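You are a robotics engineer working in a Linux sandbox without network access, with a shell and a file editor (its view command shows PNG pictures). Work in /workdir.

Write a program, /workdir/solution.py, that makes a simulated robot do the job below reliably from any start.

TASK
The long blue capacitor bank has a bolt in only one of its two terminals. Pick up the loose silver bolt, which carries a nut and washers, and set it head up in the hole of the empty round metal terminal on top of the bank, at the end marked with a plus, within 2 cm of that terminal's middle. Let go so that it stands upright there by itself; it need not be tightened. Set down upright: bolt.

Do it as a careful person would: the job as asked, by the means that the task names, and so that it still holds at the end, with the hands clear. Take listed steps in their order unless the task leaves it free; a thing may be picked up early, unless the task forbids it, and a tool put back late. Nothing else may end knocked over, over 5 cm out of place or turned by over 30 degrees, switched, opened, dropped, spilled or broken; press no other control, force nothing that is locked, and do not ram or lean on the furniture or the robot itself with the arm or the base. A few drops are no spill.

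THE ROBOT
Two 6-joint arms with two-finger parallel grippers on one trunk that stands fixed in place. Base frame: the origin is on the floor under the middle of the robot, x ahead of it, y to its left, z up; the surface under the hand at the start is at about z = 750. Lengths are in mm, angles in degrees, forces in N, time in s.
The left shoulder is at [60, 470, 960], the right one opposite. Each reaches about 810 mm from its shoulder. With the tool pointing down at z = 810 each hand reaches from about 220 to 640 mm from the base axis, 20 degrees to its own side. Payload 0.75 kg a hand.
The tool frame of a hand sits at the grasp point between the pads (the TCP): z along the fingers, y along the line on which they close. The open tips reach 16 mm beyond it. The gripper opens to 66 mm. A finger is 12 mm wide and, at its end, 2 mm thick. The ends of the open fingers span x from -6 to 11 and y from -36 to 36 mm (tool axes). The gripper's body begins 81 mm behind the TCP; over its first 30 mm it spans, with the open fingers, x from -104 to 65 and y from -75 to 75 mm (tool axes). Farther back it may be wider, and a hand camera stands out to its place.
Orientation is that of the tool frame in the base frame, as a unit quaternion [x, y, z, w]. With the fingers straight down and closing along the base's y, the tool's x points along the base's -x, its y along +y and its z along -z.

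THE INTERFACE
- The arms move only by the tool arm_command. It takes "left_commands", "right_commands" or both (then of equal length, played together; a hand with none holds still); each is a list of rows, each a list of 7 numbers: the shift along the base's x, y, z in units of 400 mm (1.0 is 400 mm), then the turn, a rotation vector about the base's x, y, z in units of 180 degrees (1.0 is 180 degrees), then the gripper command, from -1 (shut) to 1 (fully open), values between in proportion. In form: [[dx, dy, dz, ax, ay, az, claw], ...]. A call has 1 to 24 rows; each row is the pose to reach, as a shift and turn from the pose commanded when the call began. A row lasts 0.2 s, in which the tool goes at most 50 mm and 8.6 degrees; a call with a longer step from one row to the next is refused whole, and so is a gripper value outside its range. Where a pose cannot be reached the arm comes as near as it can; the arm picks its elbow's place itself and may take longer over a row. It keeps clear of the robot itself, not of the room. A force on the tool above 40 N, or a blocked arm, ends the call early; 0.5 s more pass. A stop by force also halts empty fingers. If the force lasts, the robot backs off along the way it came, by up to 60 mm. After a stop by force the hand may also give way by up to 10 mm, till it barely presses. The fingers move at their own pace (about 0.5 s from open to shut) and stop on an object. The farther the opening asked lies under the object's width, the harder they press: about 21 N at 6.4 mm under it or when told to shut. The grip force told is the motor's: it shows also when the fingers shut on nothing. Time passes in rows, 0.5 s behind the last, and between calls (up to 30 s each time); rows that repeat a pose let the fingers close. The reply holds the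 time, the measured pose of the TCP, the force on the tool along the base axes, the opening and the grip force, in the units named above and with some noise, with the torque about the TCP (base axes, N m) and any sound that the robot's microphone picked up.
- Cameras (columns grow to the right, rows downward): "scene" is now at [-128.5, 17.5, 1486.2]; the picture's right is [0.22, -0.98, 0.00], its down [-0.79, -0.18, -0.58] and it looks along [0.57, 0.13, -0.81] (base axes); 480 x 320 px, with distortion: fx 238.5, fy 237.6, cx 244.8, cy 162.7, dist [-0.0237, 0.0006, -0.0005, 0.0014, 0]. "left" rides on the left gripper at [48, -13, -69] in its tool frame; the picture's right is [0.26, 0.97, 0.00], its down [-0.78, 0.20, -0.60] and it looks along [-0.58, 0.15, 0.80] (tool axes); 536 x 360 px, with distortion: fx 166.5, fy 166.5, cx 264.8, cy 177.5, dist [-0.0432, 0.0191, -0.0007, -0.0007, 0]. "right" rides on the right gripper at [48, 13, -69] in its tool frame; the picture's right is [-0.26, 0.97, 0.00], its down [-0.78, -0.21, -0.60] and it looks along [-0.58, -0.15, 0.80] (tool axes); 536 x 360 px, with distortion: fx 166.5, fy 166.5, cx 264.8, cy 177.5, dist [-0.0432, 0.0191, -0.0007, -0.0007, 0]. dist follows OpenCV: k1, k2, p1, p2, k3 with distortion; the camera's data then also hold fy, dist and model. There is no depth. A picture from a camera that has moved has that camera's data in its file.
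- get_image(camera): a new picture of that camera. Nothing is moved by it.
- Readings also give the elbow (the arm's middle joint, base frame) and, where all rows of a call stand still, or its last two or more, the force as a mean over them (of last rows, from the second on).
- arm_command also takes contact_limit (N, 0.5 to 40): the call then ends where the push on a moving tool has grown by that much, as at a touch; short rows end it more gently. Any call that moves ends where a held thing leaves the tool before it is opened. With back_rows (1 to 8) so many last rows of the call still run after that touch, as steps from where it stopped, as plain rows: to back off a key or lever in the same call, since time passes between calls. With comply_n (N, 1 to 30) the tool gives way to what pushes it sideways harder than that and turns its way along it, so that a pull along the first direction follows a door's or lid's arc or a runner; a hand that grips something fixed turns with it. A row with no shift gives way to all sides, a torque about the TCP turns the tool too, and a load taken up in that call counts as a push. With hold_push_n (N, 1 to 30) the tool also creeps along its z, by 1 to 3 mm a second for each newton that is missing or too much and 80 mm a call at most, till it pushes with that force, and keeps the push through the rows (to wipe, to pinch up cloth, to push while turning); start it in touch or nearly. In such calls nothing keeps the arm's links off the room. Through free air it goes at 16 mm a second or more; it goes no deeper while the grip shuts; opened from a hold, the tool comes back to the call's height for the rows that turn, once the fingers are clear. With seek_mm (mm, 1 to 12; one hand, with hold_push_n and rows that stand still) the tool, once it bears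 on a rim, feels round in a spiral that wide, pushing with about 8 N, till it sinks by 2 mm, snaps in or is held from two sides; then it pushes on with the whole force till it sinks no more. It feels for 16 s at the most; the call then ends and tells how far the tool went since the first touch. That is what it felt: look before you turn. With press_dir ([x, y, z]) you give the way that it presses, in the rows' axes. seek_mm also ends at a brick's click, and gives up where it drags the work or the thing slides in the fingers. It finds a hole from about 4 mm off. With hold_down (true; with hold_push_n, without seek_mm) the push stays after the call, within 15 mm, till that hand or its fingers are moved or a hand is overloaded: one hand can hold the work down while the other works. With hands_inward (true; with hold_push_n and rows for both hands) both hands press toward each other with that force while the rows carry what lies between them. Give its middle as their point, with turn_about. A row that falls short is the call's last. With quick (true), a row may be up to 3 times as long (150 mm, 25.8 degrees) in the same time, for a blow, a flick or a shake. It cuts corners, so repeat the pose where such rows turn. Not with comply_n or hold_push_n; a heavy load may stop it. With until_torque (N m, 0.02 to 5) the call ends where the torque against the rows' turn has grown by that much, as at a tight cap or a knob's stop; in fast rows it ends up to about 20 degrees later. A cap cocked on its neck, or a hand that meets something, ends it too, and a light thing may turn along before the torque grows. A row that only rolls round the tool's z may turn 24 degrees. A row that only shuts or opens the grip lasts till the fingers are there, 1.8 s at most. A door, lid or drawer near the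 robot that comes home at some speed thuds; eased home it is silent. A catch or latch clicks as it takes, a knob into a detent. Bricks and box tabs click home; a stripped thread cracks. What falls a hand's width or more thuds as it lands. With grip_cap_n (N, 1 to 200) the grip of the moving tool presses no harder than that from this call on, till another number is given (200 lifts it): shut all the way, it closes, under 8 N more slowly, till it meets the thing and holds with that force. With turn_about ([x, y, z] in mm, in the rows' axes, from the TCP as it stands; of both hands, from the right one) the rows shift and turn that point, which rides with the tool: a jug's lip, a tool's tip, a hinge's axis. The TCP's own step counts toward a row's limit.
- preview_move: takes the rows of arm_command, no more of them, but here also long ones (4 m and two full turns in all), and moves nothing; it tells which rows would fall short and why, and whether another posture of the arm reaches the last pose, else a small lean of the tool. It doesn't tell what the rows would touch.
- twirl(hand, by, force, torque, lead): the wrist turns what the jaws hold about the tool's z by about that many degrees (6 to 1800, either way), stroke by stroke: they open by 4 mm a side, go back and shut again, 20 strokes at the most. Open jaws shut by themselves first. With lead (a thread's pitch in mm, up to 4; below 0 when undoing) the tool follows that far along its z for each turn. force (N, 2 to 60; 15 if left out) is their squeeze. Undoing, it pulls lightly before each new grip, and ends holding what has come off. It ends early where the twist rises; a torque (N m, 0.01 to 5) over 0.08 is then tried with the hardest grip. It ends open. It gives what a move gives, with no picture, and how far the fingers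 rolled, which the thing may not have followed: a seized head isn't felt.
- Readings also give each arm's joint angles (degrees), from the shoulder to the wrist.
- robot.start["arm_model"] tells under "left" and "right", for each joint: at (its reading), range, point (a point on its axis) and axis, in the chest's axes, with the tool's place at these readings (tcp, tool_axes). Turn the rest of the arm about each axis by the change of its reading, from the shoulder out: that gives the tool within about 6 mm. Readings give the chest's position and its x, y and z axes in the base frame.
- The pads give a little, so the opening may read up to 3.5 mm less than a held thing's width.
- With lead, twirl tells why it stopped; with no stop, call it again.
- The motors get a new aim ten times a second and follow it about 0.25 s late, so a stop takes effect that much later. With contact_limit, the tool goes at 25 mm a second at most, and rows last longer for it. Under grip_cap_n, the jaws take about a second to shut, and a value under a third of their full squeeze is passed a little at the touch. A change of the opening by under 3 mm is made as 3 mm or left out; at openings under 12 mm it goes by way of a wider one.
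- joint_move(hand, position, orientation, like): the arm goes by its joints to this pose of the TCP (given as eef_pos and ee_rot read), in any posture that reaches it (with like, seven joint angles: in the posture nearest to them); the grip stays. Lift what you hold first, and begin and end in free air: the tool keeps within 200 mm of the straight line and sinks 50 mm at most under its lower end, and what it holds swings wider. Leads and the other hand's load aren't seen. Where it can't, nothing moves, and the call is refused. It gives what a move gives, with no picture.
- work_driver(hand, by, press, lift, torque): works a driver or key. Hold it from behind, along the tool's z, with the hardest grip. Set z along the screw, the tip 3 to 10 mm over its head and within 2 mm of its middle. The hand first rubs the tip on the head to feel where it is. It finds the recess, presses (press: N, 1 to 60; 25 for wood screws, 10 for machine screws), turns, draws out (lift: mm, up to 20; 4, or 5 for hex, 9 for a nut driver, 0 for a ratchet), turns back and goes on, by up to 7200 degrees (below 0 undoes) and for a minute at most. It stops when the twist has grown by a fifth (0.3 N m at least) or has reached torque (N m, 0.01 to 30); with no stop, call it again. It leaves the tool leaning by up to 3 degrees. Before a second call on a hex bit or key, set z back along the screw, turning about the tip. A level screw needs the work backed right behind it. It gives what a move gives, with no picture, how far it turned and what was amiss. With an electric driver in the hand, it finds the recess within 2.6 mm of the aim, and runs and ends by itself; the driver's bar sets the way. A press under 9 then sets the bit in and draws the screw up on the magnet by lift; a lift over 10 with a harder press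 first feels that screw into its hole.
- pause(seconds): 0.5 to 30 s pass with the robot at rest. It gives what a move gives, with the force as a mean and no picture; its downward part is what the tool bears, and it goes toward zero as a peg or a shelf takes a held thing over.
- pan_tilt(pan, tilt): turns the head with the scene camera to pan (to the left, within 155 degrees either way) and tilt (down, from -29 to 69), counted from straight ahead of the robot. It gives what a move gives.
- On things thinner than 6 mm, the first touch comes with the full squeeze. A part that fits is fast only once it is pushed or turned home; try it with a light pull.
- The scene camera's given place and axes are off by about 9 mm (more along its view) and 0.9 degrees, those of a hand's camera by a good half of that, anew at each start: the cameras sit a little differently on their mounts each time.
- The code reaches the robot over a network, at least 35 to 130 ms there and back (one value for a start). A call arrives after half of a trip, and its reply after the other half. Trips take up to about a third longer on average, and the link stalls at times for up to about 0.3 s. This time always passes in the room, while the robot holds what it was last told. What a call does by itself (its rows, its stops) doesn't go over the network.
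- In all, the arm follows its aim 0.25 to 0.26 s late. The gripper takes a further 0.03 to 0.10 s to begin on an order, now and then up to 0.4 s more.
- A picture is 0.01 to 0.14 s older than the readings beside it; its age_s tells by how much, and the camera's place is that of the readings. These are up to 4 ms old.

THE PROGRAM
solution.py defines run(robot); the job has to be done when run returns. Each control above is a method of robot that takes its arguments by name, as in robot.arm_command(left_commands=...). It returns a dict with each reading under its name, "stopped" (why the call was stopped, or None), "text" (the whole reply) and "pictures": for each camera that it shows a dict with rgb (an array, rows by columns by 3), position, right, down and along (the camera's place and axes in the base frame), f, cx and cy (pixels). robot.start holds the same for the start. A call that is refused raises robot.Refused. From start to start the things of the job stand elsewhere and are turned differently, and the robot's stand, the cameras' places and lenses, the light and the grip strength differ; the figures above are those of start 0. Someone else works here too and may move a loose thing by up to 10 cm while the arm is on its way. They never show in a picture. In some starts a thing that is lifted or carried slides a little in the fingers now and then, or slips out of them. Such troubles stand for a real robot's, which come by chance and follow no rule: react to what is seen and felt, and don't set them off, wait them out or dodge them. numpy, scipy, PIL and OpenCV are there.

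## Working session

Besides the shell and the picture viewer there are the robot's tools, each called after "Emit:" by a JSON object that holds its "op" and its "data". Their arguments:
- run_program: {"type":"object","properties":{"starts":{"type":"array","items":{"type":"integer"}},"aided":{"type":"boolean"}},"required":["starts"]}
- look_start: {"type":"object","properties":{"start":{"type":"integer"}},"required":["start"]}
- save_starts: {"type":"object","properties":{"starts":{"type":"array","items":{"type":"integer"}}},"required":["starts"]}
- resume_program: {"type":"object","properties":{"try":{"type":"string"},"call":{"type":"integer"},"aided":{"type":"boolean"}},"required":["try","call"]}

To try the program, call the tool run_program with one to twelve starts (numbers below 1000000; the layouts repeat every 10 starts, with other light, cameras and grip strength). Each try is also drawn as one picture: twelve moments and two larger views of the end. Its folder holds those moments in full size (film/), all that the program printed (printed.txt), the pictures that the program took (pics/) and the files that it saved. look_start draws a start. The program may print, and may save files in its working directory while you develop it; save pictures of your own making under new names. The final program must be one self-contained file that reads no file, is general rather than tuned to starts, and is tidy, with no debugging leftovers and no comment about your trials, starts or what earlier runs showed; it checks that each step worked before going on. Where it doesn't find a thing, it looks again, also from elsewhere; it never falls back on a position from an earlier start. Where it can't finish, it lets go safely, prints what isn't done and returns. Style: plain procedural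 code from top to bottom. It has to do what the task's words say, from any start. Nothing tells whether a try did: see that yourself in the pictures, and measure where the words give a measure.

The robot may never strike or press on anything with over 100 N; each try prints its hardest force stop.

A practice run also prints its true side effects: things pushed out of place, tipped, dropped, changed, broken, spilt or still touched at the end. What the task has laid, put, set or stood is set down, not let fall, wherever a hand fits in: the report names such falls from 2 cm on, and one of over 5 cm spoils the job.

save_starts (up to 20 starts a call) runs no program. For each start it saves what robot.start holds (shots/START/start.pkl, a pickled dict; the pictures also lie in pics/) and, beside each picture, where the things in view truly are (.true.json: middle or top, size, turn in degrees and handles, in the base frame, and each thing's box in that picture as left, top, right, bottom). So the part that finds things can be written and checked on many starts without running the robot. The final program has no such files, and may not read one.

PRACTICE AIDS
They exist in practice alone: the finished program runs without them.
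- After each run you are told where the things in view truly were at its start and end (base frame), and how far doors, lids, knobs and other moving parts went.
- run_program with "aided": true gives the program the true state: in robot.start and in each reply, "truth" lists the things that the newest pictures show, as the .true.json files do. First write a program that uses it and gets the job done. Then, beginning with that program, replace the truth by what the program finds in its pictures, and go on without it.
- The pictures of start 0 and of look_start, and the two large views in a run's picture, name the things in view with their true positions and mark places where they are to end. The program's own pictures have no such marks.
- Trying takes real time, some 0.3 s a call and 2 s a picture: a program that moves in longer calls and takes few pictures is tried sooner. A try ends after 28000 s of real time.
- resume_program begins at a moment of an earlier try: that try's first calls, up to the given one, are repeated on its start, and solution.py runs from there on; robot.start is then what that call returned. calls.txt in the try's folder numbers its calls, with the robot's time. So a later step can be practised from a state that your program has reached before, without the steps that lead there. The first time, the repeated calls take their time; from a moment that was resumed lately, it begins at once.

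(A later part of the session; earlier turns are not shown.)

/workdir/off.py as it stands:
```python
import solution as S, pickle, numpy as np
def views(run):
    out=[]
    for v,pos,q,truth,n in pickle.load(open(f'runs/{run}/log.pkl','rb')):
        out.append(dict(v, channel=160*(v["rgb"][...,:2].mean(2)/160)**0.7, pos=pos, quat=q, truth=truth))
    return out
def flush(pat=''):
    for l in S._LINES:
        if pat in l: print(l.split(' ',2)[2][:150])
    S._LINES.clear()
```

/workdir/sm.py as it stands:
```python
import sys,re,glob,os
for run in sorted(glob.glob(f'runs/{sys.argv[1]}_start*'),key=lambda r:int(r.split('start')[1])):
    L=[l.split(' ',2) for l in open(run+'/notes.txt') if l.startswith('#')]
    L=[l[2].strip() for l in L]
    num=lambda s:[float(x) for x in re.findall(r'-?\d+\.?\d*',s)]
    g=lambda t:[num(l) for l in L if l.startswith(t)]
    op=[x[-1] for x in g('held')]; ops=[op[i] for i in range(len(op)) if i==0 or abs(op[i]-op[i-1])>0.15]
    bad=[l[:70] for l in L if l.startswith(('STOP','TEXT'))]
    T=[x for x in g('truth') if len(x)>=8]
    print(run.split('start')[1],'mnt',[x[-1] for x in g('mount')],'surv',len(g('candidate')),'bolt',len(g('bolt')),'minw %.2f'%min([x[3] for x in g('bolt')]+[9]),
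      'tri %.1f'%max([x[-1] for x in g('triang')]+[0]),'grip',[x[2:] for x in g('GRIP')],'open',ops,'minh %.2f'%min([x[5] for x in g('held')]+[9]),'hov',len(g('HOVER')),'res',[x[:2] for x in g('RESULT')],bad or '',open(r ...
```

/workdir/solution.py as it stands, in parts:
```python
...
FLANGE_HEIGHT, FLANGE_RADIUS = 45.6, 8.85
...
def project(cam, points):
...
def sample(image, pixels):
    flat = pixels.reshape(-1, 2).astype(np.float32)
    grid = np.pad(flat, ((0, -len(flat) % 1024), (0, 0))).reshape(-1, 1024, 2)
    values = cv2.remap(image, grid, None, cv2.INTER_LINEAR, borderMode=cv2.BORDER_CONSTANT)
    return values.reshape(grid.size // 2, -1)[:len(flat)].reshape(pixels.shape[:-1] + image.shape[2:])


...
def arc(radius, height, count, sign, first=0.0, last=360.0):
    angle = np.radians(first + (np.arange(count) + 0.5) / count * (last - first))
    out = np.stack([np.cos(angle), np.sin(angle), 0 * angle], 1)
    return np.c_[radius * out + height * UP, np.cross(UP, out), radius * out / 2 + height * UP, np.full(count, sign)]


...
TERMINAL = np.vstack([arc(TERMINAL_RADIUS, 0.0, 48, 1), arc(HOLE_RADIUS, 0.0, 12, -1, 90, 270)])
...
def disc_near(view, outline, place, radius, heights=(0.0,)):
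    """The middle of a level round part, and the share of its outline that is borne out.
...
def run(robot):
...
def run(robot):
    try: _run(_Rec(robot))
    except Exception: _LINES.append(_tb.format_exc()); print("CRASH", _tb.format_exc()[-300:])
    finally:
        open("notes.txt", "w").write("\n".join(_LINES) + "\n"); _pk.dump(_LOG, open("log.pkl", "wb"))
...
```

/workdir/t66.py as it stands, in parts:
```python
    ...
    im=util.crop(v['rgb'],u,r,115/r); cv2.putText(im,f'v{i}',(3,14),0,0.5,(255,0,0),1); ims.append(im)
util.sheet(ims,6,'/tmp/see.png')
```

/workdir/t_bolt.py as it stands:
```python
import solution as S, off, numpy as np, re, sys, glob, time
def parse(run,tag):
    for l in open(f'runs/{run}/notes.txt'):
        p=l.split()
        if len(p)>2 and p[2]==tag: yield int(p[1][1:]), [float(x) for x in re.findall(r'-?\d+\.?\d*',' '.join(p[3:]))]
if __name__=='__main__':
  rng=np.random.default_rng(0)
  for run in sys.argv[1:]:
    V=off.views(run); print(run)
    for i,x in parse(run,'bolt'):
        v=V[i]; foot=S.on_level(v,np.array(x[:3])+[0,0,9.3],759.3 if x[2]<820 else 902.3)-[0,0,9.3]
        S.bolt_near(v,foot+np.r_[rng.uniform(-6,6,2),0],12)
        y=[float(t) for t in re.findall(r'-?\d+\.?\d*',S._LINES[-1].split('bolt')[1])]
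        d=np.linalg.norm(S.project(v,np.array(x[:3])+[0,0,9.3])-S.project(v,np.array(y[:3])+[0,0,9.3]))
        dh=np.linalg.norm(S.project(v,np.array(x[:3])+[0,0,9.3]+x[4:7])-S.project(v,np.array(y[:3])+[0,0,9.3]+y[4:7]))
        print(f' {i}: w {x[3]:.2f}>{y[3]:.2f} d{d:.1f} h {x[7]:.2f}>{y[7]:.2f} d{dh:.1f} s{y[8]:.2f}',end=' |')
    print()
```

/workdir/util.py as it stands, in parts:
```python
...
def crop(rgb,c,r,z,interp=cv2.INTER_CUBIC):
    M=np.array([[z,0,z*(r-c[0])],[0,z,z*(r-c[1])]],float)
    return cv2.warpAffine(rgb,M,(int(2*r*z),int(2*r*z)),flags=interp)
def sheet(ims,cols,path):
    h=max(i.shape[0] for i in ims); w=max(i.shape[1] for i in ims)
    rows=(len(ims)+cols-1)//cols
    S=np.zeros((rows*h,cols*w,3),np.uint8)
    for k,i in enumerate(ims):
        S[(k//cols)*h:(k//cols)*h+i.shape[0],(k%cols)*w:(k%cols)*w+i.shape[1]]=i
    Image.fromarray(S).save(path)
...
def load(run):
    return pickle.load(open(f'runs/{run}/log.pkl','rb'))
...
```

Emit:
{"op": "run_program", "data": {"starts": [8827,3170,1031,1088,1025,1070], "aided": true}}

```text
start 8827: the program ran to its end; ended at 236 s after 172 calls; force stops 0; side effects: plus bolt tipped; picture: runs/068_start8827/film.png
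truly, at the start (base frame, mm): plus terminal bolt middle [236.0, 2.0, 776.0], turned -88.0 degrees; supercapacitor bank middle [335.0, 49.0, 821.0], turned -82.0 degrees; minus terminal bolt middle [359.0, -117.0, 919.0], turned -82.0 degrees; minus terminal nut middle [359.0, -117.0, 900.0], turned to 90.0 degrees (shut 0.0, open 12470.0); minus terminal washer middle [359.0, -117.0, 894.0], slid to -0.0 (shut 0.0, open 43.0); plus terminal nut middle [236.0, 2.0, 765.0], turned to 90.0 degrees (shut 0.0, open 7862.0); plus terminal washer middle [236.0, 2.0, 758.0], slid to -0.2 (shut 0.0, open 27.0); adapter minus wire middle [430.0, 66.0, 752.0]; black meter lead middle [466.0, 22.0, 762.0]; red meter lead middle [468.0, 43.0, 764.0]; red banana plug middle [504.0, -49.0, 783.0], turned -97.0 degrees; black banana plug middle [501.0, -68.0, 783.0], turned -97.0 degrees; pliers handle middle [267.0, -197.0, 756.0], turned to 5.0 degrees (shut 0.0, open 34.0); pliers middle [288.0, -199.0, 756.0], turned 81.0 degrees; hand fan middle [246.0, 428.0, 831.0], turned 51.0 degrees; adapter plus wire middle [414.0, 140.0, 754.0]
truly, at the end (base frame, mm): plus terminal bolt middle [306.0, 207.0, 900.0], turned 167.0 degrees; supercapacitor bank middle [335.0, 49.0, 821.0], turned -82.0 degrees; plus terminal nut middle [305.0, 196.0, 901.0], turned to 90.0 degrees (shut 0.0, open 7862.0); plus terminal washer middle [304.0, 190.0, 902.0], slid to -0.0 (shut 0.0, open 27.0); fan rotor middle [246.0, 428.0, 858.0], turned to -0.0 degrees (shut 0.0, open 360.0); hand fan middle [246.0, 428.0, 831.0], turned 51.0 degrees; power adapter middle [486.0, 322.0, 791.0], turned -115.0 degrees; minus terminal bolt middle [359.0, -117.0, 919.0], turned -82.0 degrees; adapter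 plus wire middle [352.0, 322.0, 759.0]; power strip middle [427.0, 374.0, 766.0], turned -115.0 degrees; minus terminal nut middle [359.0, -117.0, 900.0], turned to 90.0 degrees (shut 0.0, open 12470.0); minus terminal washer middle [359.0, -117.0, 894.0], slid to -0.0 (shut 0.0, open 43.0); load resistor middle [380.0, -430.0, 757.0], turned -78.0 degrees; adapter cord middle [488.0, 238.0, 771.0]; adapter plus wire middle [405.0, 223.0, 755.0]; red alligator clip lever middle [428.0, 230.0, 756.0], turned to -0.0 degrees (shut 0.0, open 38.0)
truly, parts that move: minus terminal nut turns from 0 (shut) to 12470 (open) degrees: 90 at the start, 90 to 90 on the way, 90 at the end; minus terminal washer slides from 0 (shut) to 43 (open) mm: -0 at the start, -0 to -0 on the way, -0 at the end; plus terminal nut turns from 0 (shut) to 7862 (open) degrees: 90 at the start, 90 to 90 on the way, 90 at the end; plus terminal washer slides from 0 (shut) to 27 (open) mm: -0.2 at the start, -0.2 to -0 on the way, -0 at the end; pliers handle turns from 0 (shut) to 34 (open) degrees: 5 at the start, 5 to 5 on the way, 5 at the end; black alligator clip lever turns from 0 (shut) to 38 (open) degrees: -0 at the start, -0 to -0 on the way, -0 at the end; red alligator clip lever turns from 0 (shut) to 38 (open) degrees: -0 at the start, -0 to -0 on the way, -0 at the end; fan rotor turns from 0 (shut) to 360 (open) degrees: -0 at the start, -0 to -0 on the way, -0 at the end
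The bolt is not set: no standing bolt could be picked up.

start 3170: the program ran to its end; ended at 69 s after 52 calls; force stops 0; side effects: none; picture: runs/068_start3170/film.png
truly, at the start (base frame, mm): plus terminal bolt middle [248.0, 105.0, 776.0], turned -128.0 degrees; supercapacitor bank middle [335.0, 49.0, 821.0], turned -82.0 degrees; minus terminal bolt middle [359.0, -117.0, 919.0], turned -82.0 degrees; minus terminal washer middle [359.0, -117.0, 894.0], slid to -0.0 (shut 0.0, open 43.0); plus terminal nut middle [248.0, 105.0, 765.0], turned to 90.0 degrees (shut 0.0, open 7862.0); plus terminal washer middle [248.0, 105.0, 758.0], slid to -0.2 (shut 0.0, open 27.0); adapter minus wire middle [430.0, 66.0, 752.0]; hand fan middle [246.0, 428.0, 831.0], turned 51.0 degrees; red meter lead middle [468.0, 43.0, 764.0]; black meter lead middle [466.0, 22.0, 762.0]; adapter plus wire middle [414.0, 140.0, 754.0]; red-flagged bare wire end middle [391.0, 422.0, 779.0], turned -90.0 degrees; red banana plug middle [504.0, -49.0, 783.0], turned -97.0 degrees; adapter plus wire middle [369.0, 392.0, 779.0]; black banana plug middle [501.0, -68.0, 783.0], turned -97.0 degrees; red clip lead middle [451.0, 140.0, 758.0]
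truly, at the end (base frame, mm): plus terminal bolt middle [313.0, 206.0, 919.0], turned -137.0 degrees; supercapacitor bank middle [335.0, 49.0, 821.0], turned -82.0 degrees; plus terminal nut middle [313.0, 206.0, 908.0], turned to 90.0 degrees (shut 0.0, open 7862.0); plus spring washer middle [313.0, 206.0, 904.0], slid to 0.3 (shut 0.0, open 28.0); plus terminal washer middle [313.0, 206.0, 901.0], slid to -0.2 (shut 0.0, open 27.0); fan rotor middle [246.0, 428.0, 858.0], turned to -0.0 degrees (shut 0.0, open 360.0); hand fan middle [246.0, 428.0, 831.0], turned 51.0 degrees; red tape marker middle [355.0, 369.0, 776.0], turned -91.0 degrees; adapter plus wire middle [369.0, 392.0, 779.0]; power adapter middle [486.0, 322.0, 791.0], turned -115.0 degrees; fan button middle [260.0, 417.0, 792.0], slid to -0.0 (shut 0.0, open 2.0); minus terminal bolt middle [359.0, -117.0, 919.0], turned -82.0 degrees; adapter plus wire middle [352.0, 322.0, 759.0]; power strip middle [427.0, 374.0, 766.0], turned -115.0 degrees; taped splice middle [374.0, 273.0, 755.0], turned -90.0 degrees; minus terminal nut middle [359.0, -117.0, 900.0], turned to 90.0 degrees (shut 0.0, open 12470.0)
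truly, parts that move: minus terminal washer slides from 0 (shut) to 43 (open) mm: -0 at the start, -0 to -0 on the way, -0 at the end; plus terminal nut turns from 0 (shut) to 7862 (open) degrees: 90 at the start, 90 to 90 on the way, 90 at the end; plus terminal washer slides from 0 (shut) to 27 (open) mm: -0.2 at the start, -0.2 to -0.2 on the way, -0.2 at the end; red alligator clip lever turns from 0 (shut) to 38 (open) degrees: -0 at the start, -0 to -0 on the way, -0 at the end; red probe-end clip lever turns from 0 (shut) to 38 (open) degrees: 3.4 at the start, 3.4 to 3.4 on the way, 3.4 at the end; black alligator clip lever turns from 0 (shut) to 38 (open) degrees: -0 at the start, -0 to -0 on the way, -0 at the end; fan rotor turns from 0 (shut) to 360 (open) degrees: -0 at the start, -0 to -0 on the way, -0 at the end; pliers handle turns from 0 (shut) to 34 (open) degrees: 5 at the start, 5 to 5 on the way, 5 at the end
The bolt stands in the plus terminal.

start 1031: the program ran to its end; ended at 71 s after 53 calls; force stops 0; side effects: none; picture: runs/068_start1031/film.png
truly, at the start (base frame, mm): plus terminal bolt middle [302.0, -20.0, 776.0], turned -111.0 degrees; supercapacitor bank middle [385.0, 49.0, 821.0], turned -82.0 degrees; minus terminal bolt middle [409.0, -117.0, 919.0], turned -82.0 degrees; minus terminal nut middle [409.0, -117.0, 900.0], turned to 90.0 degrees (shut 0.0, open 12470.0); minus terminal washer middle [409.0, -117.0, 894.0], slid to -0.0 (shut 0.0, open 43.0); fan rotor middle [296.0, 428.0, 858.0], turned to -0.0 degrees (shut 0.0, open 360.0); plus terminal nut middle [302.0, -20.0, 765.0], turned to 90.0 degrees (shut 0.0, open 7862.0); plus spring washer middle [302.0, -20.0, 761.0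], slid to 0.3 (shut 0.0, open 28.0); plus terminal washer middle [302.0, -20.0, 758.0], slid to -0.2 (shut 0.0, open 27.0); hand fan middle [296.0, 428.0, 831.0], turned 51.0 degrees; adapter plus wire middle [402.0, 322.0, 759.0]; red tape marker middle [405.0, 368.0, 776.0], turned -91.0 degrees; adapter plus wire middle [455.0, 223.0, 755.0]; red alligator clip middle [473.0, 225.0, 756.0], turned -15.0 degrees; red alligator clip lever middle [478.0, 230.0, 756.0], turned to -0.0 degrees (shut 0.0, open 38.0); adapter plus wire middle [419.0, 392.0, 779.0]
truly, at the end (base frame, mm): plus terminal bolt middle [363.0, 206.0, 919.0], turned -119.0 degrees; supercapacitor bank middle [385.0, 49.0, 821.0], turned -82.0 degrees; plus terminal nut middle [363.0, 206.0, 908.0], turned to 90.0 degrees (shut 0.0, open 7862.0); plus spring washer middle [363.0, 206.0, 904.0], slid to 0.3 (shut 0.0, open 28.0); plus terminal washer middle [363.0, 206.0, 901.0], slid to -0.2 (shut 0.0, open 27.0); fan rotor middle [296.0, 428.0, 858.0], turned to -0.0 degrees (shut 0.0, open 360.0); hand fan middle [296.0, 428.0, 831.0], turned 51.0 degrees; fan button middle [310.0, 416.0, 792.0], slid to -0.0 (shut 0.0, open 2.0); red tape marker middle [405.0, 368.0, 776.0], turned -91.0 degrees; adapter plus wire middle [419.0, 392.0, 779.0]; minus terminal bolt middle [409.0, -117.0, 919.0], turned -82.0 degrees; adapter plus wire middle [402.0, 322.0, 759.0]; power adapter middle [536.0, 322.0, 791.0], turned -115.0 degrees; taped splice middle [424.0, 272.0, 755.0], turned -90.0 degrees; power strip middle [477.0, 374.0, 766.0], turned -115.0 degrees; minus terminal nut middle [409.0, -117.0, 900.0], turned to 90.0 degrees (shut 0.0, open 12470.0)
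truly, parts that move: minus terminal nut turns from 0 (shut) to 12470 (open) degrees: 90 at the start, 90 to 90 on the way, 90 at the end; minus terminal washer slides from 0 (shut) to 43 (open) mm: -0 at the start, -0 to -0 on the way, -0 at the end; fan rotor turns from 0 (shut) to 360 (open) degrees: -0 at the start, -0 to -0 on the way, -0 at the end; plus terminal nut turns from 0 (shut) to 7862 (open) degrees: 90 at the start, 90 to 90 on the way, 90 at the end; plus spring washer slides from 0 (shut) to 28 (open) mm: 0.3 at the start, 0.3 to 0.3 on the way, 0.3 at the end; plus terminal washer slides from 0 (shut) to 27 (open) mm: -0.2 at the start, -0.2 to -0.2 on the way, -0.2 at the end; red alligator clip lever turns from 0 (shut) to 38 (open) degrees: -0 at the start, -0 to -0 on the way, -0 at the end; red probe-end clip lever turns from 0 (shut) to 38 (open) degrees: 3.4 at the start, 3.4 to 3.4 on the way, 3.4 at the end
The bolt stands in the plus terminal.

start 1088: the program ran to its end; ended at 79 s after 65 calls; force stops 0; side effects: none; picture: runs/068_start1088/film.png
truly, at the start (base frame, mm): plus terminal bolt middle [302.0, -24.0, 776.0], turned 162.0 degrees; supercapacitor bank middle [385.0, 49.0, 821.0], turned -82.0 degrees; minus terminal bolt middle [409.0, -117.0, 919.0], turned -82.0 degrees; minus terminal nut middle [409.0, -117.0, 900.0], turned to 90.0 degrees (shut 0.0, open 12470.0); minus terminal washer middle [409.0, -117.0, 894.0], slid to -0.0 (shut 0.0, open 43.0); fan rotor middle [296.0, 428.0, 858.0], turned to -0.0 degrees (shut 0.0, open 360.0); red tape marker middle [405.0, 368.0, 776.0], turned -91.0 degrees; power adapter middle [536.0, 322.0, 791.0], turned -115.0 degrees; plus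 terminal washer middle [302.0, -24.0, 758.0], slid to -0.2 (shut 0.0, open 27.0); adapter plus wire middle [402.0, 322.0, 759.0]; taped splice middle [424.0, 272.0, 755.0], turned -90.0 degrees; hand fan middle [296.0, 428.0, 831.0], turned 51.0 degrees; adapter plus wire middle [419.0, 392.0, 779.0]; adapter plus wire middle [455.0, 223.0, 755.0]; red alligator clip middle [473.0, 225.0, 756.0], turned -15.0 degrees; red alligator clip lever middle [478.0, 230.0, 756.0], turned to -0.0 degrees (shut 0.0, open 38.0)
truly, at the end (base frame, mm): plus terminal bolt middle [363.0, 206.0, 919.0], turned 155.0 degrees; supercapacitor bank middle [385.0, 49.0, 821.0], turned -82.0 degrees; plus terminal nut middle [363.0, 206.0, 908.0], turned to 90.0 degrees (shut 0.0, open 7862.0); plus spring washer middle [363.0, 206.0, 904.0], slid to 0.3 (shut 0.0, open 28.0); plus terminal washer middle [363.0, 206.0, 901.0], slid to -0.2 (shut 0.0, open 27.0); fan rotor middle [296.0, 428.0, 858.0], turned to -0.0 degrees (shut 0.0, open 360.0); hand fan middle [296.0, 428.0, 831.0], turned 51.0 degrees; fan button middle [310.0, 416.0, 792.0], slid to -0.0 (shut 0.0, open 2.0); red tape marker middle [405.0, 368.0, 776.0], turned -91.0 degrees; adapter plus wire middle [419.0, 392.0, 779.0]; minus terminal bolt middle [408.0, -117.0, 919.0], turned -82.0 degrees; adapter plus wire middle [402.0, 322.0, 759.0]; power adapter middle [536.0, 322.0, 791.0], turned -115.0 degrees; power strip middle [477.0, 374.0, 766.0], turned -115.0 degrees; minus terminal nut middle [408.0, -117.0, 900.0], turned to 90.0 degrees (shut 0.0, open 12470.0); minus terminal washer middle [408.0, -117.0, 894.0], slid to -0.0 (shut 0.0, open 43.0)
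truly, parts that move: minus terminal nut turns from 0 (shut) to 12470 (open) degrees: 90 at the start, 90 to 90 on the way, 90 at the end; minus terminal washer slides from 0 (shut) to 43 (open) mm: -0 at the start, -0 to -0 on the way, -0 at the end; fan rotor turns from 0 (shut) to 360 (open) degrees: -0 at the start, -0 to -0 on the way, -0 at the end; plus terminal washer slides from 0 (shut) to 27 (open) mm: -0.2 at the start, -0.2 to -0.2 on the way, -0.2 at the end; red alligator clip lever turns from 0 (shut) to 38 (open) degrees: -0 at the start, -0 to -0 on the way, -0 at the end; pliers handle turns from 0 (shut) to 34 (open) degrees: 5 at the start, 5 to 5 on the way, 5 at the end; plus terminal nut turns from 0 (shut) to 7862 (open) degrees: 90 at the start, 90 to 90 on the way, 90 at the end; multimeter range dial turns from 0 (shut) to 180 (open) degrees: 54 at the start, 54 to 54 on the way, 54 at the end
The bolt stands in the plus terminal.

start 1025: the program ran to its end; ended at 78 s after 65 calls; force stops 0; side effects: none; picture: runs/068_start1025/film.png
truly, at the start (base frame, mm): plus terminal bolt middle [340.0, -26.0, 776.0], turned 77.0 degrees; supercapacitor bank middle [435.0, 49.0, 821.0], turned -82.0 degrees; minus terminal bolt middle [459.0, -117.0, 919.0], turned -82.0 degrees; minus terminal nut middle [459.0, -117.0, 900.0], turned to 90.0 degrees (shut 0.0, open 12470.0); minus terminal washer middle [459.0, -117.0, 894.0], slid to -0.0 (shut 0.0, open 43.0); plus terminal nut middle [340.0, -26.0, 765.0], turned to 90.0 degrees (shut 0.0, open 7862.0); plus terminal washer middle [340.0, -26.0, 758.0], slid to -0.2 (shut 0.0, open 27.0); pliers handle middle [367.0, -197.0, 756.0], turned to 5.0 degrees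 (shut 0.0, open 34.0); pliers middle [388.0, -199.0, 756.0], turned 81.0 degrees; fan rotor middle [346.0, 428.0, 858.0], turned to -0.0 degrees (shut 0.0, open 360.0); adapter minus wire middle [530.0, 66.0, 752.0]; hand fan middle [346.0, 428.0, 831.0], turned 51.0 degrees; adapter plus wire middle [514.0, 140.0, 754.0]; red meter lead middle [568.0, 43.0, 764.0]; red banana plug middle [604.0, -49.0, 783.0], turned -97.0 degrees; black banana plug middle [601.0, -68.0, 783.0], turned -97.0 degrees
truly, at the end (base frame, mm): plus terminal bolt middle [413.0, 206.0, 919.0], turned 66.0 degrees; supercapacitor bank middle [435.0, 49.0, 821.0], turned -82.0 degrees; plus terminal nut middle [413.0, 206.0, 908.0], turned to 90.0 degrees (shut 0.0, open 7862.0); plus spring washer middle [413.0, 206.0, 904.0], slid to 0.3 (shut 0.0, open 28.0); plus terminal washer middle [413.0, 206.0, 901.0], slid to -0.2 (shut 0.0, open 27.0); fan rotor middle [346.0, 428.0, 858.0], turned to -0.0 degrees (shut 0.0, open 360.0); hand fan middle [346.0, 428.0, 831.0], turned 51.0 degrees; fan button middle [360.0, 416.0, 792.0], slid to -0.0 (shut 0.0, open 2.0); red tape marker middle [455.0, 368.0, 776.0], turned -91.0 degrees; adapter plus wire middle [469.0, 392.0, 779.0]; adapter plus wire middle [452.0, 322.0, 759.0]; minus terminal bolt middle [458.0, -117.0, 919.0], turned -82.0 degrees; fan stand middle [347.0, 427.0, 763.0], turned 51.0 degrees; minus terminal nut middle [458.0, -117.0, 900.0], turned to 90.0 degrees (shut 0.0, open 12470.0); power adapter middle [586.0, 322.0, 791.0], turned -115.0 degrees; minus terminal washer middle [458.0, -117.0, 894.0], slid to -0.0 (shut 0.0, open 43.0)
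truly, parts that move: minus terminal nut turns from 0 (shut) to 12470 (open) degrees: 90 at the start, 90 to 90 on the way, 90 at the end; minus terminal washer slides from 0 (shut) to 43 (open) mm: -0 at the start, -0 to -0 on the way, -0 at the end; plus terminal nut turns from 0 (shut) to 7862 (open) degrees: 90 at the start, 90 to 90 on the way, 90 at the end; plus terminal washer slides from 0 (shut) to 27 (open) mm: -0.2 at the start, -0.2 to -0.2 on the way, -0.2 at the end; pliers handle turns from 0 (shut) to 34 (open) degrees: 5 at the start, 5 to 5 on the way, 5 at the end; fan rotor turns from 0 (shut) to 360 (open) degrees: -0 at the start, -0 to -0 on the way, -0 at the end; black alligator clip lever turns from 0 (shut) to 38 (open) degrees: -0 at the start, -0 to -0 on the way, -0 at the end; red alligator clip lever turns from 0 (shut) to 38 (open) degrees: -0 at the start, -0 to -0 on the way, -0 at the end
The bolt stands in the plus terminal.

start 1070: the program ran to its end; ended at 67 s after 51 calls; force stops 0; side effects: none; picture: runs/068_start1070/film.png
truly, at the start (base frame, mm): plus terminal bolt middle [248.0, 105.0, 776.0], turned -128.0 degrees; supercapacitor bank middle [335.0, 49.0, 821.0], turned -82.0 degrees; load resistor middle [380.0, -430.0, 757.0], turned -78.0 degrees; test lamp middle [500.0, -450.0, 771.0], turned -98.0 degrees; hand fan middle [246.0, 428.0, 831.0], turned 51.0 degrees; glass fuse middle [470.0, -535.0, 753.0], turned -65.0 degrees; spanner middle [270.0, -500.0, 754.0], turned -82.0 degrees; ceramic fuse middle [510.0, -547.0, 753.0], turned -105.0 degrees; marker pen middle [370.0, -640.0, 759.0], turned 7.0 degrees; nine-volt battery middle [620.0, -415.0, 774.0], turned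 -80.0 degrees; round battery middle [600.0, -540.0, 757.0], turned -82.0 degrees; black alligator clip lever middle [352.0, -260.0, 756.0], turned to -0.0 degrees (shut 0.0, open 38.0); nine-volt battery middle [632.0, -465.0, 774.0], turned -105.0 degrees; black alligator clip middle [359.0, -257.0, 756.0], turned 138.0 degrees; red tape marker middle [355.0, 369.0, 776.0], turned -91.0 degrees; fan stand middle [246.0, 428.0, 763.0], turned 51.0 degrees
truly, at the end (base frame, mm): plus terminal bolt middle [313.0, 206.0, 919.0], turned -137.0 degrees; supercapacitor bank middle [335.0, 49.0, 821.0], turned -82.0 degrees; plus terminal nut middle [313.0, 206.0, 908.0], turned to 90.0 degrees (shut 0.0, open 7862.0); plus spring washer middle [313.0, 206.0, 904.0], slid to 0.3 (shut 0.0, open 28.0); plus terminal washer middle [313.0, 206.0, 901.0], slid to -0.2 (shut 0.0, open 27.0); fan rotor middle [246.0, 428.0, 858.0], turned to -0.0 degrees (shut 0.0, open 360.0); hand fan middle [246.0, 428.0, 831.0], turned 51.0 degrees; power adapter middle [486.0, 322.0, 791.0], turned -115.0 degrees; red tape marker middle [355.0, 369.0, 776.0], turned -91.0 degrees; adapter plus wire middle [369.0, 392.0, 779.0]; fan button middle [260.0, 417.0, 792.0], slid to -0.0 (shut 0.0, open 2.0); adapter plus wire middle [352.0, 322.0, 759.0]; power strip middle [427.0, 374.0, 766.0], turned -115.0 degrees; taped splice middle [374.0, 273.0, 755.0], turned -90.0 degrees; load resistor middle [380.0, -430.0, 757.0], turned -78.0 degrees; adapter cord middle [488.0, 238.0, 771.0]
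truly, parts that move: black alligator clip lever turns from 0 (shut) to 38 (open) degrees: -0 at the start, -0 to -0 on the way, -0 at the end; minus terminal washer slides from 0 (shut) to 43 (open) mm: -0 at the start, -0 to -0 on the way, -0 at the end; red alligator clip lever turns from 0 (shut) to 38 (open) degrees: -0 at the start, -0 to -0 on the way, -0 at the end; plus terminal washer slides from 0 (shut) to 27 (open) mm: -0.2 at the start, -0.2 to -0.2 on the way, -0.2 at the end; fan rotor turns from 0 (shut) to 360 (open) degrees: -0 at the start, -0 to -0 on the way, -0 at the end; pliers handle turns from 0 (shut) to 34 (open) degrees: 5 at the start, 5 to 5 on the way, 5 at the end; minus terminal nut turns from 0 (shut) to 12470 (open) degrees: 90 at the start, 90 to 90 on the way, 90 at the end; minus spring washer slides from 0 (shut) to 44 (open) mm: 0.3 at the start, 0.3 to 0.3 on the way, 0.3 at the end
The bolt stands in the plus terminal.
```

```bash
cd /workdir && grep -nE "LANDED|GRIP|HOVER|RESULT" runs/068_start8827/notes.txt | cut -c1-150; awk '/LANDED/{f=1} f' runs/068_start8827/notes.txt | cut -c1-150 | head -64; python sm.py 068
```

```text
80:#63 v19 LANDED [-0.757 -0.841 1.1]
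83:#65 v20 GRIP 15.1 3.8 [0.687 0.640 3.8]
126:#81 v27 HOVER [-1.2 0.539 6.5] 0.021
140:#87 v30 HOVER [-1.5 0.215 8.5] 0.022
154:#93 v33 HOVER [0.118 0.987 7.0] 0.002
164:#100 v36 RESULT None
#63 v19 LANDED [-0.757 -0.841 1.1]
#65 v19    truth [[236.0 1.0 776.0] -88.0 750.0] [0.010 -0.010] [335.0 49.0 821.0]
#65 v20 held [0.033 -0.000 4.4] up [0.032 -0.004] 0.705 0.635 open 15.1
#65 v20 GRIP 15.1 3.8 [0.687 0.640 3.8]
#66 v20 MOVE 7.2 35.0 [239.2 2.8 789.8]
#67 v20 MOVE 10.3 35.0 [240.2 3.7 1003.0]
#68 v20 MOVE 8.8 35.0 [317.6 128.9 963.0]
#69 v20    truth [[320.0 129.0 997.0] -98.0 970.0] [-0.270 0.020] [335.0 49.0 821.0]
#69 v21 held [1.7 0.011 4.9] up [0.186 0.335] 0.558 0.668 open 15.4
#69 v21 held [5.7 0.015 5.0] up [-0.005 0.269] 0.457 0.521 open 15.4
#69 v21 held [3.3 0.017 5.0] up [0.258 0.123] 0.481 0.627 open 15.4
#69 v21 held [3.2 -0.002 4.8] up [0.099 0.318] 0.467 0.655 open 15.4
#69 v21 held [0.686 0.015 5.0] up [-0.609 -0.150] 0.518 0.688 open 15.4
#69 v21 held [0.377 0.006 4.9] up [-0.572 -0.140] 0.519 0.580 open 15.4
#69 v21 terminal [311.6 202.1 900.8] 1.0
#69 v21 triangulate [311.6 202.1 900.8] [-0.667 1.8 -1.3] 0.000
#70 v21 MOVE 2.2 35.0 [311.6 147.1 935.8]
#71 v21    truth [[303.0 143.0 967.0] -96.0 939.0] [0.320 0.180] [335.0 49.0 821.0]
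#71 v22 held [-0.014 0.005 4.9] up [0.019 -0.013] 0.417 0.659 open 15.4
#71 v22 held [0.544 0.008 4.9] up [0.374 0.185] 0.733 0.659 open 15.4
#71 v22 held [0.565 0.006 4.9] up [0.373 0.176] 0.700 0.693 open 15.4
#71 v22 terminal [312.0 206.7 897.6] 0.850
#71 v22 triangulate [310.7 211.2 903.3] [2.9 2.5 -1.1] 3.0
#72 v22 MOVE 1.8 35.0 [310.7 183.2 938.3]
#73 v22    truth [[308.0 180.0 966.0] -99.0 939.0] [-0.060 0.050] [335.0 49.0 821.0]
#73 v23 held [0.989 -0.001 4.8] up [-0.020 -0.005] 0.685 0.726 open 15.4
#73 v23 terminal [309.5 210.8 904.0] 0.982
#73 v23 triangulate [309.8 210.9 902.3] [2.6 2.5 -0.276] 2.7
#74 v23 MOVE 2.6 35.0 [309.8 210.9 967.3]
#75 v23    truth [[306.0 210.0 992.0] -99.0 965.0] [-0.030 0.050] [335.0 49.0 821.0]
#75 v24 held [0.822 -0.003 4.8] up [0.010 -0.006] 0.704 0.727 open 15.4
#75 v24 terminal [308.2 214.1 904.4] 0.907
#75 v24 triangulate [310.7 209.8 898.9] [0.673 2.1 -0.304] 2.8
#76 v24 MOVE 5.0 35.0 [310.7 209.8 943.9]
#77 v24    truth [[311.0 207.0 974.0] -99.0 947.0] [-0.040 0.030] [335.0 49.0 821.0]
#77 v25 held [0.814 -0.002 4.8] up [-0.014 0.008] 0.636 0.726 open 15.4
#77 v25 terminal [310.1 209.8 901.3] 0.875
#77 v25 triangulate [310.6 210.4 899.6] [0.939 2.0 -0.235] 3.4
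#78 v25 MOVE 0.370 35.0 [310.6 210.4 924.6]
#79 v25    truth [[309.0 208.0 950.0] -99.0 924.0] [-0.030 0.020] [335.0 49.0 821.0]
#79 v26 held [0.991 0.000 4.8] up [-0.009 -0.005] 0.692 0.725 open 15.4
#79 v26 terminal [311.3 209.5 897.7] 0.721
#79 v26 triangulate [311.1 208.1 898.5] [-0.189 2.0 -0.536] 3.7
#80 v26 MOVE 1.3 35.0 [311.1 208.1 906.0]
#81 v26    truth [[308.0 207.0 931.0] -99.0 905.0] [-0.020 0.010] [335.0 49.0 821.0]
#81 v27 held [1.0 -0.003 4.8] up [0.020 0.003] 0.617 0.710 open 15.4
#81 v27 HOVER [-1.2 0.539 6.5] 0.021
#82 v27 MOVE 3.0 35.0 [311.1 208.1 943.5]
#83 v27    truth [[310.0 205.0 967.0] -99.0 941.0] [-0.030 0.000] [335.0 49.0 821.0]
#83 v28 held [0.815 -0.001 4.8] up [-0.003 -0.013] 0.655 0.723 open 15.4
#83 v28 terminal [310.9 208.1 900.9] 0.812
#83 v28 triangulate [311.2 208.2 898.9] [-0.220 2.0 -0.511] 3.8
#84 v28 MOVE 1.7 35.0 [311.2 208.2 923.9]
#85 v28    truth [[309.0 207.0 951.0] -99.0 925.0] [-0.040 0.010] [335.0 49.0 821.0]
#85 v29 held [0.810 -0.002 4.8] up [-0.006 0.005] 0.654 0.721 open 15.4
#85 v29 terminal [312.0 208.2 895.5] 0.721
#85 v29 triangulate [311.1 207.8 898.2] [-0.402 2.1 -0.572] 4.0
#86 v29 MOVE 1.3 35.0 [311.1 207.8 905.7]
#87 v29    truth [[308.0 207.0 932.0] -99.0 906.0] [-0.030 0.010] [335.0 49.0 821.0]
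#87 v30 held [0.814 -0.002 4.8] up [0.019 0.010] 0.583 0.701 open 15.4
#87 v30 HOVER [-1.5 0.215 8.5] 0.022
#88 v30 MOVE 4.3 35.0 [311.1 207.8 943.2]
#89 v30    truth [[311.0 204.0 965.0] -99.0 939.0] [-0.040 -0.010] [335.0 49.0 821.0]
#89 v31 held [0.796 0.001 4.8] up [-0.011 -0.015] 0.574 0.722 open 15.4
1025 mnt [0.939] surv 1 bolt 7 minw 0.72 tri 1.1 grip [[0.65, 0.217, 0.768]] open [13.5] minh 0.68 hov 3 res [[0.573, -0.185]]  The bolt sta
1031 mnt [1.0] surv 1 bolt 7 minw 0.90 tri 1.0 grip [[0.719, 1.9, 5.3]] open [14.6] minh 0.70 hov 1 res [[0.206, 0.183]]  The bolt sta
1070 mnt [1.0] surv 1 bolt 7 minw 0.90 tri 1.9 grip [[2.0, -1.7, 2.2]] open [14.2] minh 0.80 hov 1 res [[0.094, -0.313]]  The bolt sta
1088 mnt [1.0] surv 1 bolt 7 minw 0.75 tri 1.3 grip [[-2.3, -2.9, -0.599]] open [13.6] minh 0.68 hov 3 res [[0.227, 0.22]]  The bolt sta
3170 mnt [1.0] surv 1 bolt 7 minw 0.90 tri 2.1 grip [[2.1, -0.46, 2.5]] open [14.3] minh 0.78 hov 1 res [[-0.2, -0.422]]  The bolt sta
8827 mnt [1.0] surv 12 bolt 29 minw 0.13 tri 4.3 grip [[0.687, 0.64, 3.8]] open [15.1, 15.4] minh 0.42 hov 3 res [[]]  The bolt is 
```

```bash
cd /workdir && awk '/LANDED/{f=1} f' runs/068_start8827/notes.txt | cut -c1-150 | sed -n 65,82p; cat > t69.py <<'E'
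import off,util,sys,cv2,numpy as np, solution as S
V=off.views(sys.argv[1]); ims=[]
for i in eval(sys.argv[2]):
    v=V[i]; im=util.crop(v['rgb'],(275,145),55,3.0); cv2.putText(im,f'v{i}',(3,14),0,0.5,(255,0,0),1); ims.append(im)
util.sheet(ims,4,'/tmp/see.png')
E
python t69.py 068_start8827 '[20,21,22,23,24,25,26,27,31,32,33,34]'
```

```text
#89 v31 terminal [310.7 207.5 900.7] 0.909
#89 v31 triangulate [311.1 207.8 898.5] [-0.382 2.2 -0.542] 4.0
#90 v31 MOVE 2.9 35.0 [311.1 207.8 923.5]
#91 v31    truth [[308.0 206.0 952.0] -99.0 926.0] [-0.040 0.010] [335.0 49.0 821.0]
#91 v32 held [0.794 0.001 4.9] up [0.005 0.013] 0.711 0.726 open 15.4
#91 v32 terminal [310.9 207.6 898.0] 0.721
#91 v32 triangulate [310.9 207.5 898.3] [-0.472 2.2 -0.555] 4.1
#92 v32 MOVE 0.978 35.0 [310.9 207.5 905.8]
#93 v32    truth [[309.0 207.0 931.0] -99.0 905.0] [-0.040 0.000] [335.0 49.0 821.0]
#93 v33 held [1.0 -0.001 4.8] up [-0.001 -0.002] 0.596 0.728 open 15.4
#93 v33 HOVER [0.118 0.987 7.0] 0.002
#95 v33 MOVE 2.0 35.0 [310.9 207.5 973.9]
#96 v33    truth [[306.0 207.0 900.0] 167.0 884.0] [0.090 0.990] [335.0 49.0 821.0]
#96 v34 bolt [292.4 206.4 905.0] 0.367 [6.8 -2.5 23.6] 0.542 1.1
#97 v34 MOVE 2.5 35.0 [310.9 207.5 1003.9]
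#98 v34    truth [[306.0 207.0 900.0] 167.0 884.0] [0.090 0.990] [335.0 49.0 821.0]
#98 v35 bolt [292.8 207.2 905.5] 0.367 [6.1 -3.4 33.8] 0.583 1.1
#99 v35 MOVE 1.2 35.0 [310.9 177.5 1003.9]
```

View /tmp/see.png

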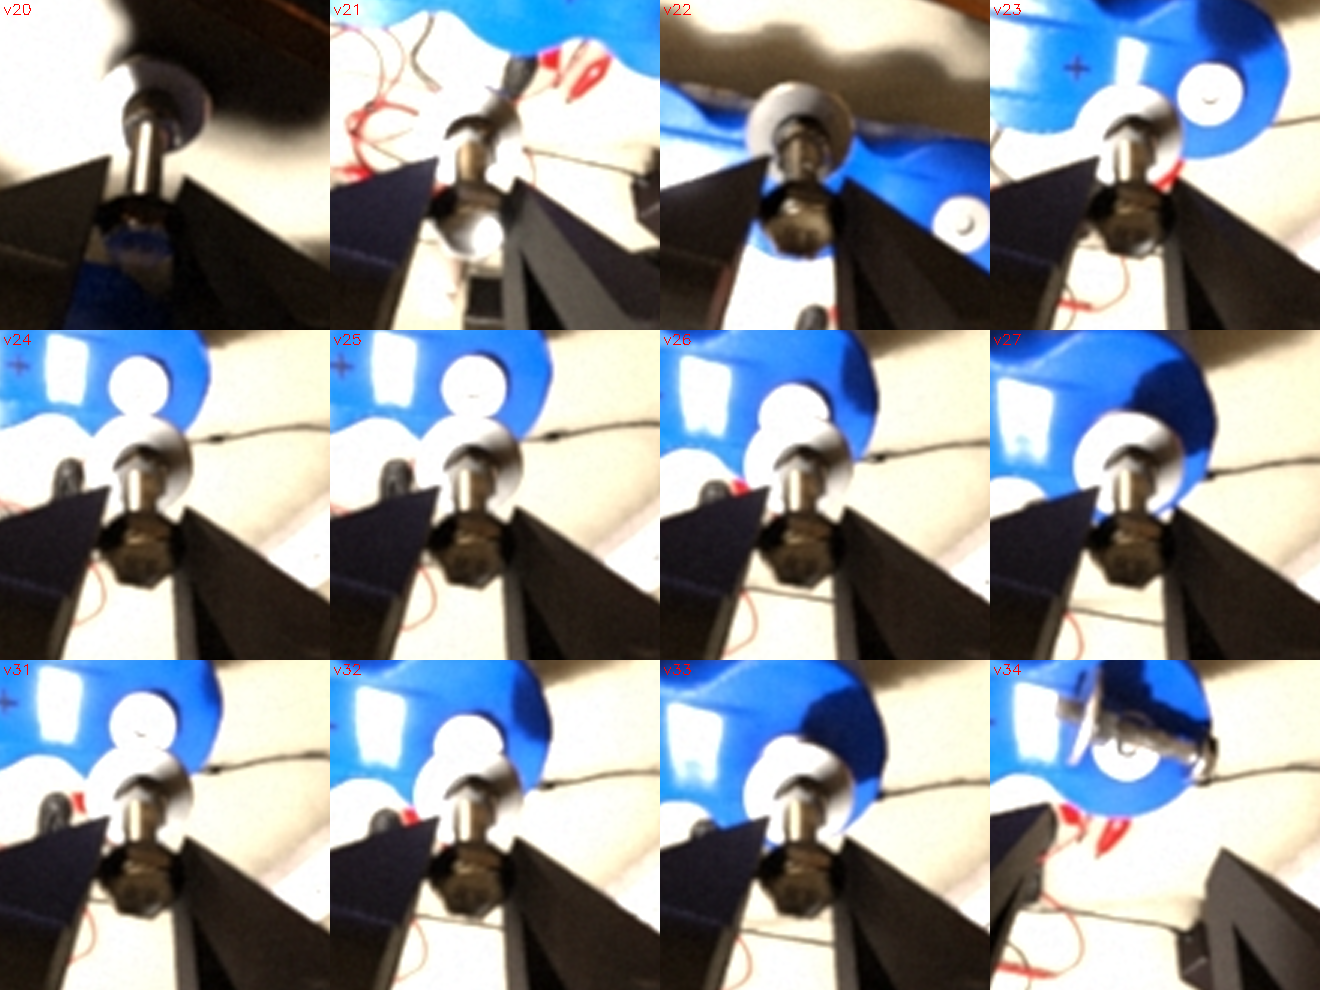

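```bash
cd /workdir && cat t_hov.py; echo ----; cat t_rel.py | head -50; echo ---; ls -d runs/05[3-9]* runs/06* | sed 's/runs.//' | tr '\n' ' '; python - <<'E'
import pickle
L=pickle.load(open('/workdir/runs/068_start8827/log.pkl','rb'))
print(L[26][3]['plus terminal bolt'],L[26][3].get('plus terminal washer'),L[26][0].keys())
E
```

```text
import solution as S, off, numpy as np, re, sys, glob
from t_bolt import parse
for run in sorted(sum([glob.glob(f'runs/{a}_start*') for a in sys.argv[1:]],[])):
    run=run[5:]; V=off.views(run); H=list(parse(run,'HOVER')); Tr=dict(parse(run,'triangulate'))
    if not H: continue
    end=V[-1]['truth']['plus terminal bolt']['centre']; out=[]
    for i,x in H:
        T=V[i]['truth']; b=T['plus terminal bolt']; w=T.get('plus terminal washer') or T.get('plus terminal nut')
        ax=np.array(w['axis']); ax=ax*np.sign(ax[2]); foot=np.array(b['centre'])-26*ax-[end[0],end[1],893]
        t=Tr[max(k for k in Tr if k<i)]
        out.append('(%.1f %.1f %.1f|%.0f z%.1f)'%(*x[:3],foot[2],t[2]))
    print(run[9:],' '.join(out))
----
import sys,glob,re,numpy as np
num=lambda s:[float(x) for x in re.findall(r'-?\d+\.?\d*',s)]
for run in sorted(sum([glob.glob(f'runs/{a}_start*') for a in sys.argv[1:]],[])):
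    L=[l.split(' ',2)[2].strip() for l in open(run+'/notes.txt') if l.startswith('#')]
    print(run[5:],open(run+'/printed.txt').read().strip()[:30],[l[:50] for l in L if l.startswith(('STOP','TEXT'))])
    T=None
    for k,l in enumerate(L):
        if l.startswith('truth'):
            x=num(l); T=x if len(x)==10 else (x[:5]+[np.nan]*2+x[5:] if len(x)==8 else None)
        if l.startswith('held'): op=num(l)[-1]; fx=num(l)[0]
        if l.startswith('HOVER'): H=T; est=num(l); hop=op; hx=fx
        if l.startswith('TRIAL'):
            c=np.array(H[7:9])+[-22,157]; f=lambda t:(t[0]-26*t[5]-c[0],t[1]-26*t[6]-c[1],t[2]-919)
            res=num(L[k+1])[:2] if k+1<len(L) and L[k+1].startswith('RESULT') else None
            print('  %s open %.1f fx %.1f est %.1f %.1f %.1f true %.1f %.1f %.0f tilt %.2f %.2f'%(l[6:],hop,hx,*est[:3],*f(H),*H[5:7]),'->',T and '%.1f %.1f %.0f (%.2f %.2f)'%(*f(T),*T[5:7]),res)
---
053_start100 053_start104 054_start100 055_start100 056_start100 057_start110 057_start111 057_start112 057_start113 058_start120 058_start121 058_start122 058_start124 059_start130 059_start131 059_start132 059_start133 059_start134 059_start135 059_start136 059_start137 059_start138 059_start139 060_start200 060_start201 060_start202 060_start203 060_start204 060_start205 060_start206 060_start207 060_start208 060_start209 061_start125004 061_start310456 061_start3170 061_start48211 061_start554328 061_start66015 061_start71939 061_start7743 061_start8827 061_start90532 067_start8827 068_start1025 068_start1031 068_start1070 068_start1088 068_start3170 068_start8827 {'name': 'plus terminal bolt', 'centre': [309.0, 208.0, 950.0], 'size': [18.0, 18.0, 52.0], 'yaw': -99.0, 'tilt': 2, 'foot_top_z': [924.0, 977.0]} {'name': 'plus terminal washer', 'centre': [309.0, 208.0,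 933.0], 'moves': 'slides', 'axis': [-0.03, 0.02, 1.0], 'now': -0.2, 'shut_open': [0.0, 27.0]} dict_keys(['position', 'right', 'down', 'along', 'f', 'cx', 'cy', 'fy', 'dist', 'model', 'age_s', 'rgb', 'opening'])
```

```bash
cd /workdir && cat > t70.py <<'E'
import solution as S, off, numpy as np, re, sys, glob, pickle, os
from solution import *
from t_bolt import parse
np.set_printoptions(precision=2,suppress=True,linewidth=200)
BANK={0:(335,49),4:(335,49),6:(335,49),7:(335,49),1:(385,49),2:(385,49),8:(385,49),3:(385,99),5:(435,49),9:(335,99)}
def collect(run):
    V=off.views(run); H=list(parse(run,'HOVER')); Tr=list(parse(run,'triangulate')); Te=dict(parse(run,'terminal')); He=dict(parse(run,'held'))
    if not H or V[-1]['truth'] is None: return None
    g=[i for i,x in parse(run,'GRIP')][0]; h=H[0][0]
    skew=lambda i:Rotation.from_rotvec([x for k,x in Tr if k<i][-1][3:6],degrees=True)
    seen=[]
    for i in range(g+1,h):
        if i not in dict(Tr): continue
        v=V[i]; turn=Rotation.from_quat(v['quat']); m,s=disc_near(v,TERMINAL,np.array(Te[i][:3]),2,(0,))
        ring=project(v,arc(8.0,0,24,0)[:,:3]+m); lev=sample(v['rgb'].min(2),ring)
        seen.append(dict(position=v['pos'],turn=skew(i).inv()*turn,skew=skew(i),marks=[(0.0,turn.inv().apply(m-v['pos']))],level=np.median(lev),white=(lev>245).mean(),z=m[2],dist=np.linalg.norm(m-v['position'])))
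    v=V[h]; turn=Rotation.from_quat(v['quat']); x=He[h]; up=np.r_[x[3:5],np.sqrt(1-x[3]**2-x[4]**2)]
    foot=np.array(x[:3])-FLANGE_HEIGHT*turn.inv().apply(up)
    T=v['truth']; b=T['plus terminal bolt']; w=T.get('plus terminal washer') or T.get('plus terminal nut'); ax=np.array(w['axis']); ax=ax*np.sign(ax[2])
    k=int(run.split('start')[1])%10
    true=np.array(b['centre'])-26*ax-[BANK[k][0]-22,BANK[k][1]+157,893]
    return dict(run=run,seen=seen,pos=v['pos'],raw=skew(h).inv()*turn,foot=foot,true=true,cam=turn.inv().apply(v['position']-v['pos']),guess=np.array(dict(Tr)[h-1][:3]) if h-1 in dict(Tr) else None,est=np.array(H[0][1][:3]),ax=ax,up=up)
if __name__=='__main__':
    D=[]
    for r in sorted(sum([glob.glob(f'runs/{a}_start*') for a in sys.argv[1:]],[])):
        try: d=collect(r[5:])
        except Exception as e: print(r,repr(e)); continue
        if d: D.append(d)
    pickle.dump(D,open('/tmp/D.pkl','wb'))
    for d in D: print(d['run'][9:],'err',d['est']-d['true'],'white',np.round([s['white'] for s in d['seen']],1),'z',np.round([s['z']-d['guess'][2] for s in d['seen']]),'tilt',(d['up']-d['ax'])[:2])
E
python t70.py 057 058 059 068
```

```text
110 err [ 1.64 -0.2  -0.7 ] white [0.  0.  0.  0.8 0.3 0.4] z [ 1.  0. -0. -1. -1. -2.] tilt [ 0.02 -0.01]
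111 err [ 0.43 -0.26  0.2 ] white [0. 0. 0. 0. 0. 0.] z [ 3.  2.  0. -2. -2. -1.] tilt [0.02 0.01]
112 err [ 1.58 -0.48 -1.5 ] white [0.  0.  0.  0.5 0.3 0. ] z [7. 4. 2. 3. 1. 0.] tilt [0.02 0.02]
113 err [ 0.15 -1.14  0.9 ] white [0.  0.  0.  0.8 0.5 0.4] z [7. 6. 3. 2. 1. 2.] tilt [ 0.02 -0.  ]
130 err [ 1.27  0.08 -0.2 ] white [0.  0.  0.1 1.  0.5 0.5] z [ 0.  0. -0. -1. -1. -1.] tilt [-0.   -0.01]
131 err [ 1.1   0.09 -0.7 ] white [0.  0.  0.  0.  0.  0.3] z [ 6.  2.  0.  0. -1. -1.] tilt [0.01 0.01]
132 err [-0.14 -0.61  0.  ] white [0.  0.  0.  1.  0.7 0.2] z [4. 3. 2. 3. 2. 0.] tilt [0.03 0.02]
133 err [-0.75 -0.33  1.3 ] white [0.  0.  0.  0.8 0.  0.3] z [5. 4. 2. 1. 1. 3.] tilt [0.02 0.01]
134 err [-1.  -0.8  2.3] white [0.  0.  0.  1.  0.7 0.3] z [ 2.  2.  1.  0.  1. -1.] tilt [-0. -0.]
135 err [ 1.18 -0.09 -1.1 ] white [0.  0.  0.  1.  1.  0.5] z [ 2. -0. -1. -0. -2. -2.] tilt [ 0.02 -0.01]
136 err [-0.26  0.    1.3 ] white [0.  0.  0.  0.5 0.  0.3] z [ 2.  1.  0. -1. -2.  1.] tilt [0.01 0.  ]
137 err [0.66 0.5  0.2 ] white [0.  0.  0.  0.  0.5 0. ] z [ 4.  3.  2.  1.  1. -0.] tilt [ 0.02 -0.  ]
138 err [ 0.36 -0.56  0.3 ] white [0. 0. 0. 0. 0. 0.] z [ 4.  2.  1. -0. -0. -0.] tilt [0.01 0.01]
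139 err [0.4  0.68 0.1 ] white [0.  0.  0.  0.1 0.3 0. ] z [ 4.  2.  1.  0. -1. -1.] tilt [ 0.02 -0.  ]
1025 err [ 1.44 -0.29 -0.9 ] white [0. 0. 0. 0. 0. 0.] z [ 2.  0. -1. -2. -2. -3.] tilt [ 0.01 -0.  ]
1031 err [0.22 0.5  0.5 ] white [0.  0.  0.  0.7 0.7 0. ] z [ 2.  1. -0. -1. -2. -3.] tilt [0.01 0.01]
1070 err [ 1.17 -0.29 -0.3 ] white [0.  0.  0.  1.  1.  0.4] z [ 0. -0. -0. -1. -1. -2.] tilt [-0.   -0.01]
1088 err [0.68 0.01 0.4 ] white [0.  0.  0.  0.5 0.3 0. ] z [5. 4. 2. 2. 1. 0.] tilt [0.01 0.01]
3170 err [-0.05 -0.03 -0.5 ] white [0.  0.  0.  1.  1.  0.2] z [-1. -1. -1. -2. -2.  1.] tilt [-0.   -0.02]
8827 err [ 3.28 -0.2  -5.5 ] white [1.  0.7 1.  1.  1.  0.8] z [ 2. -1.  6.  6.  3. -1.] tilt [ 0.04 -0.01]
```

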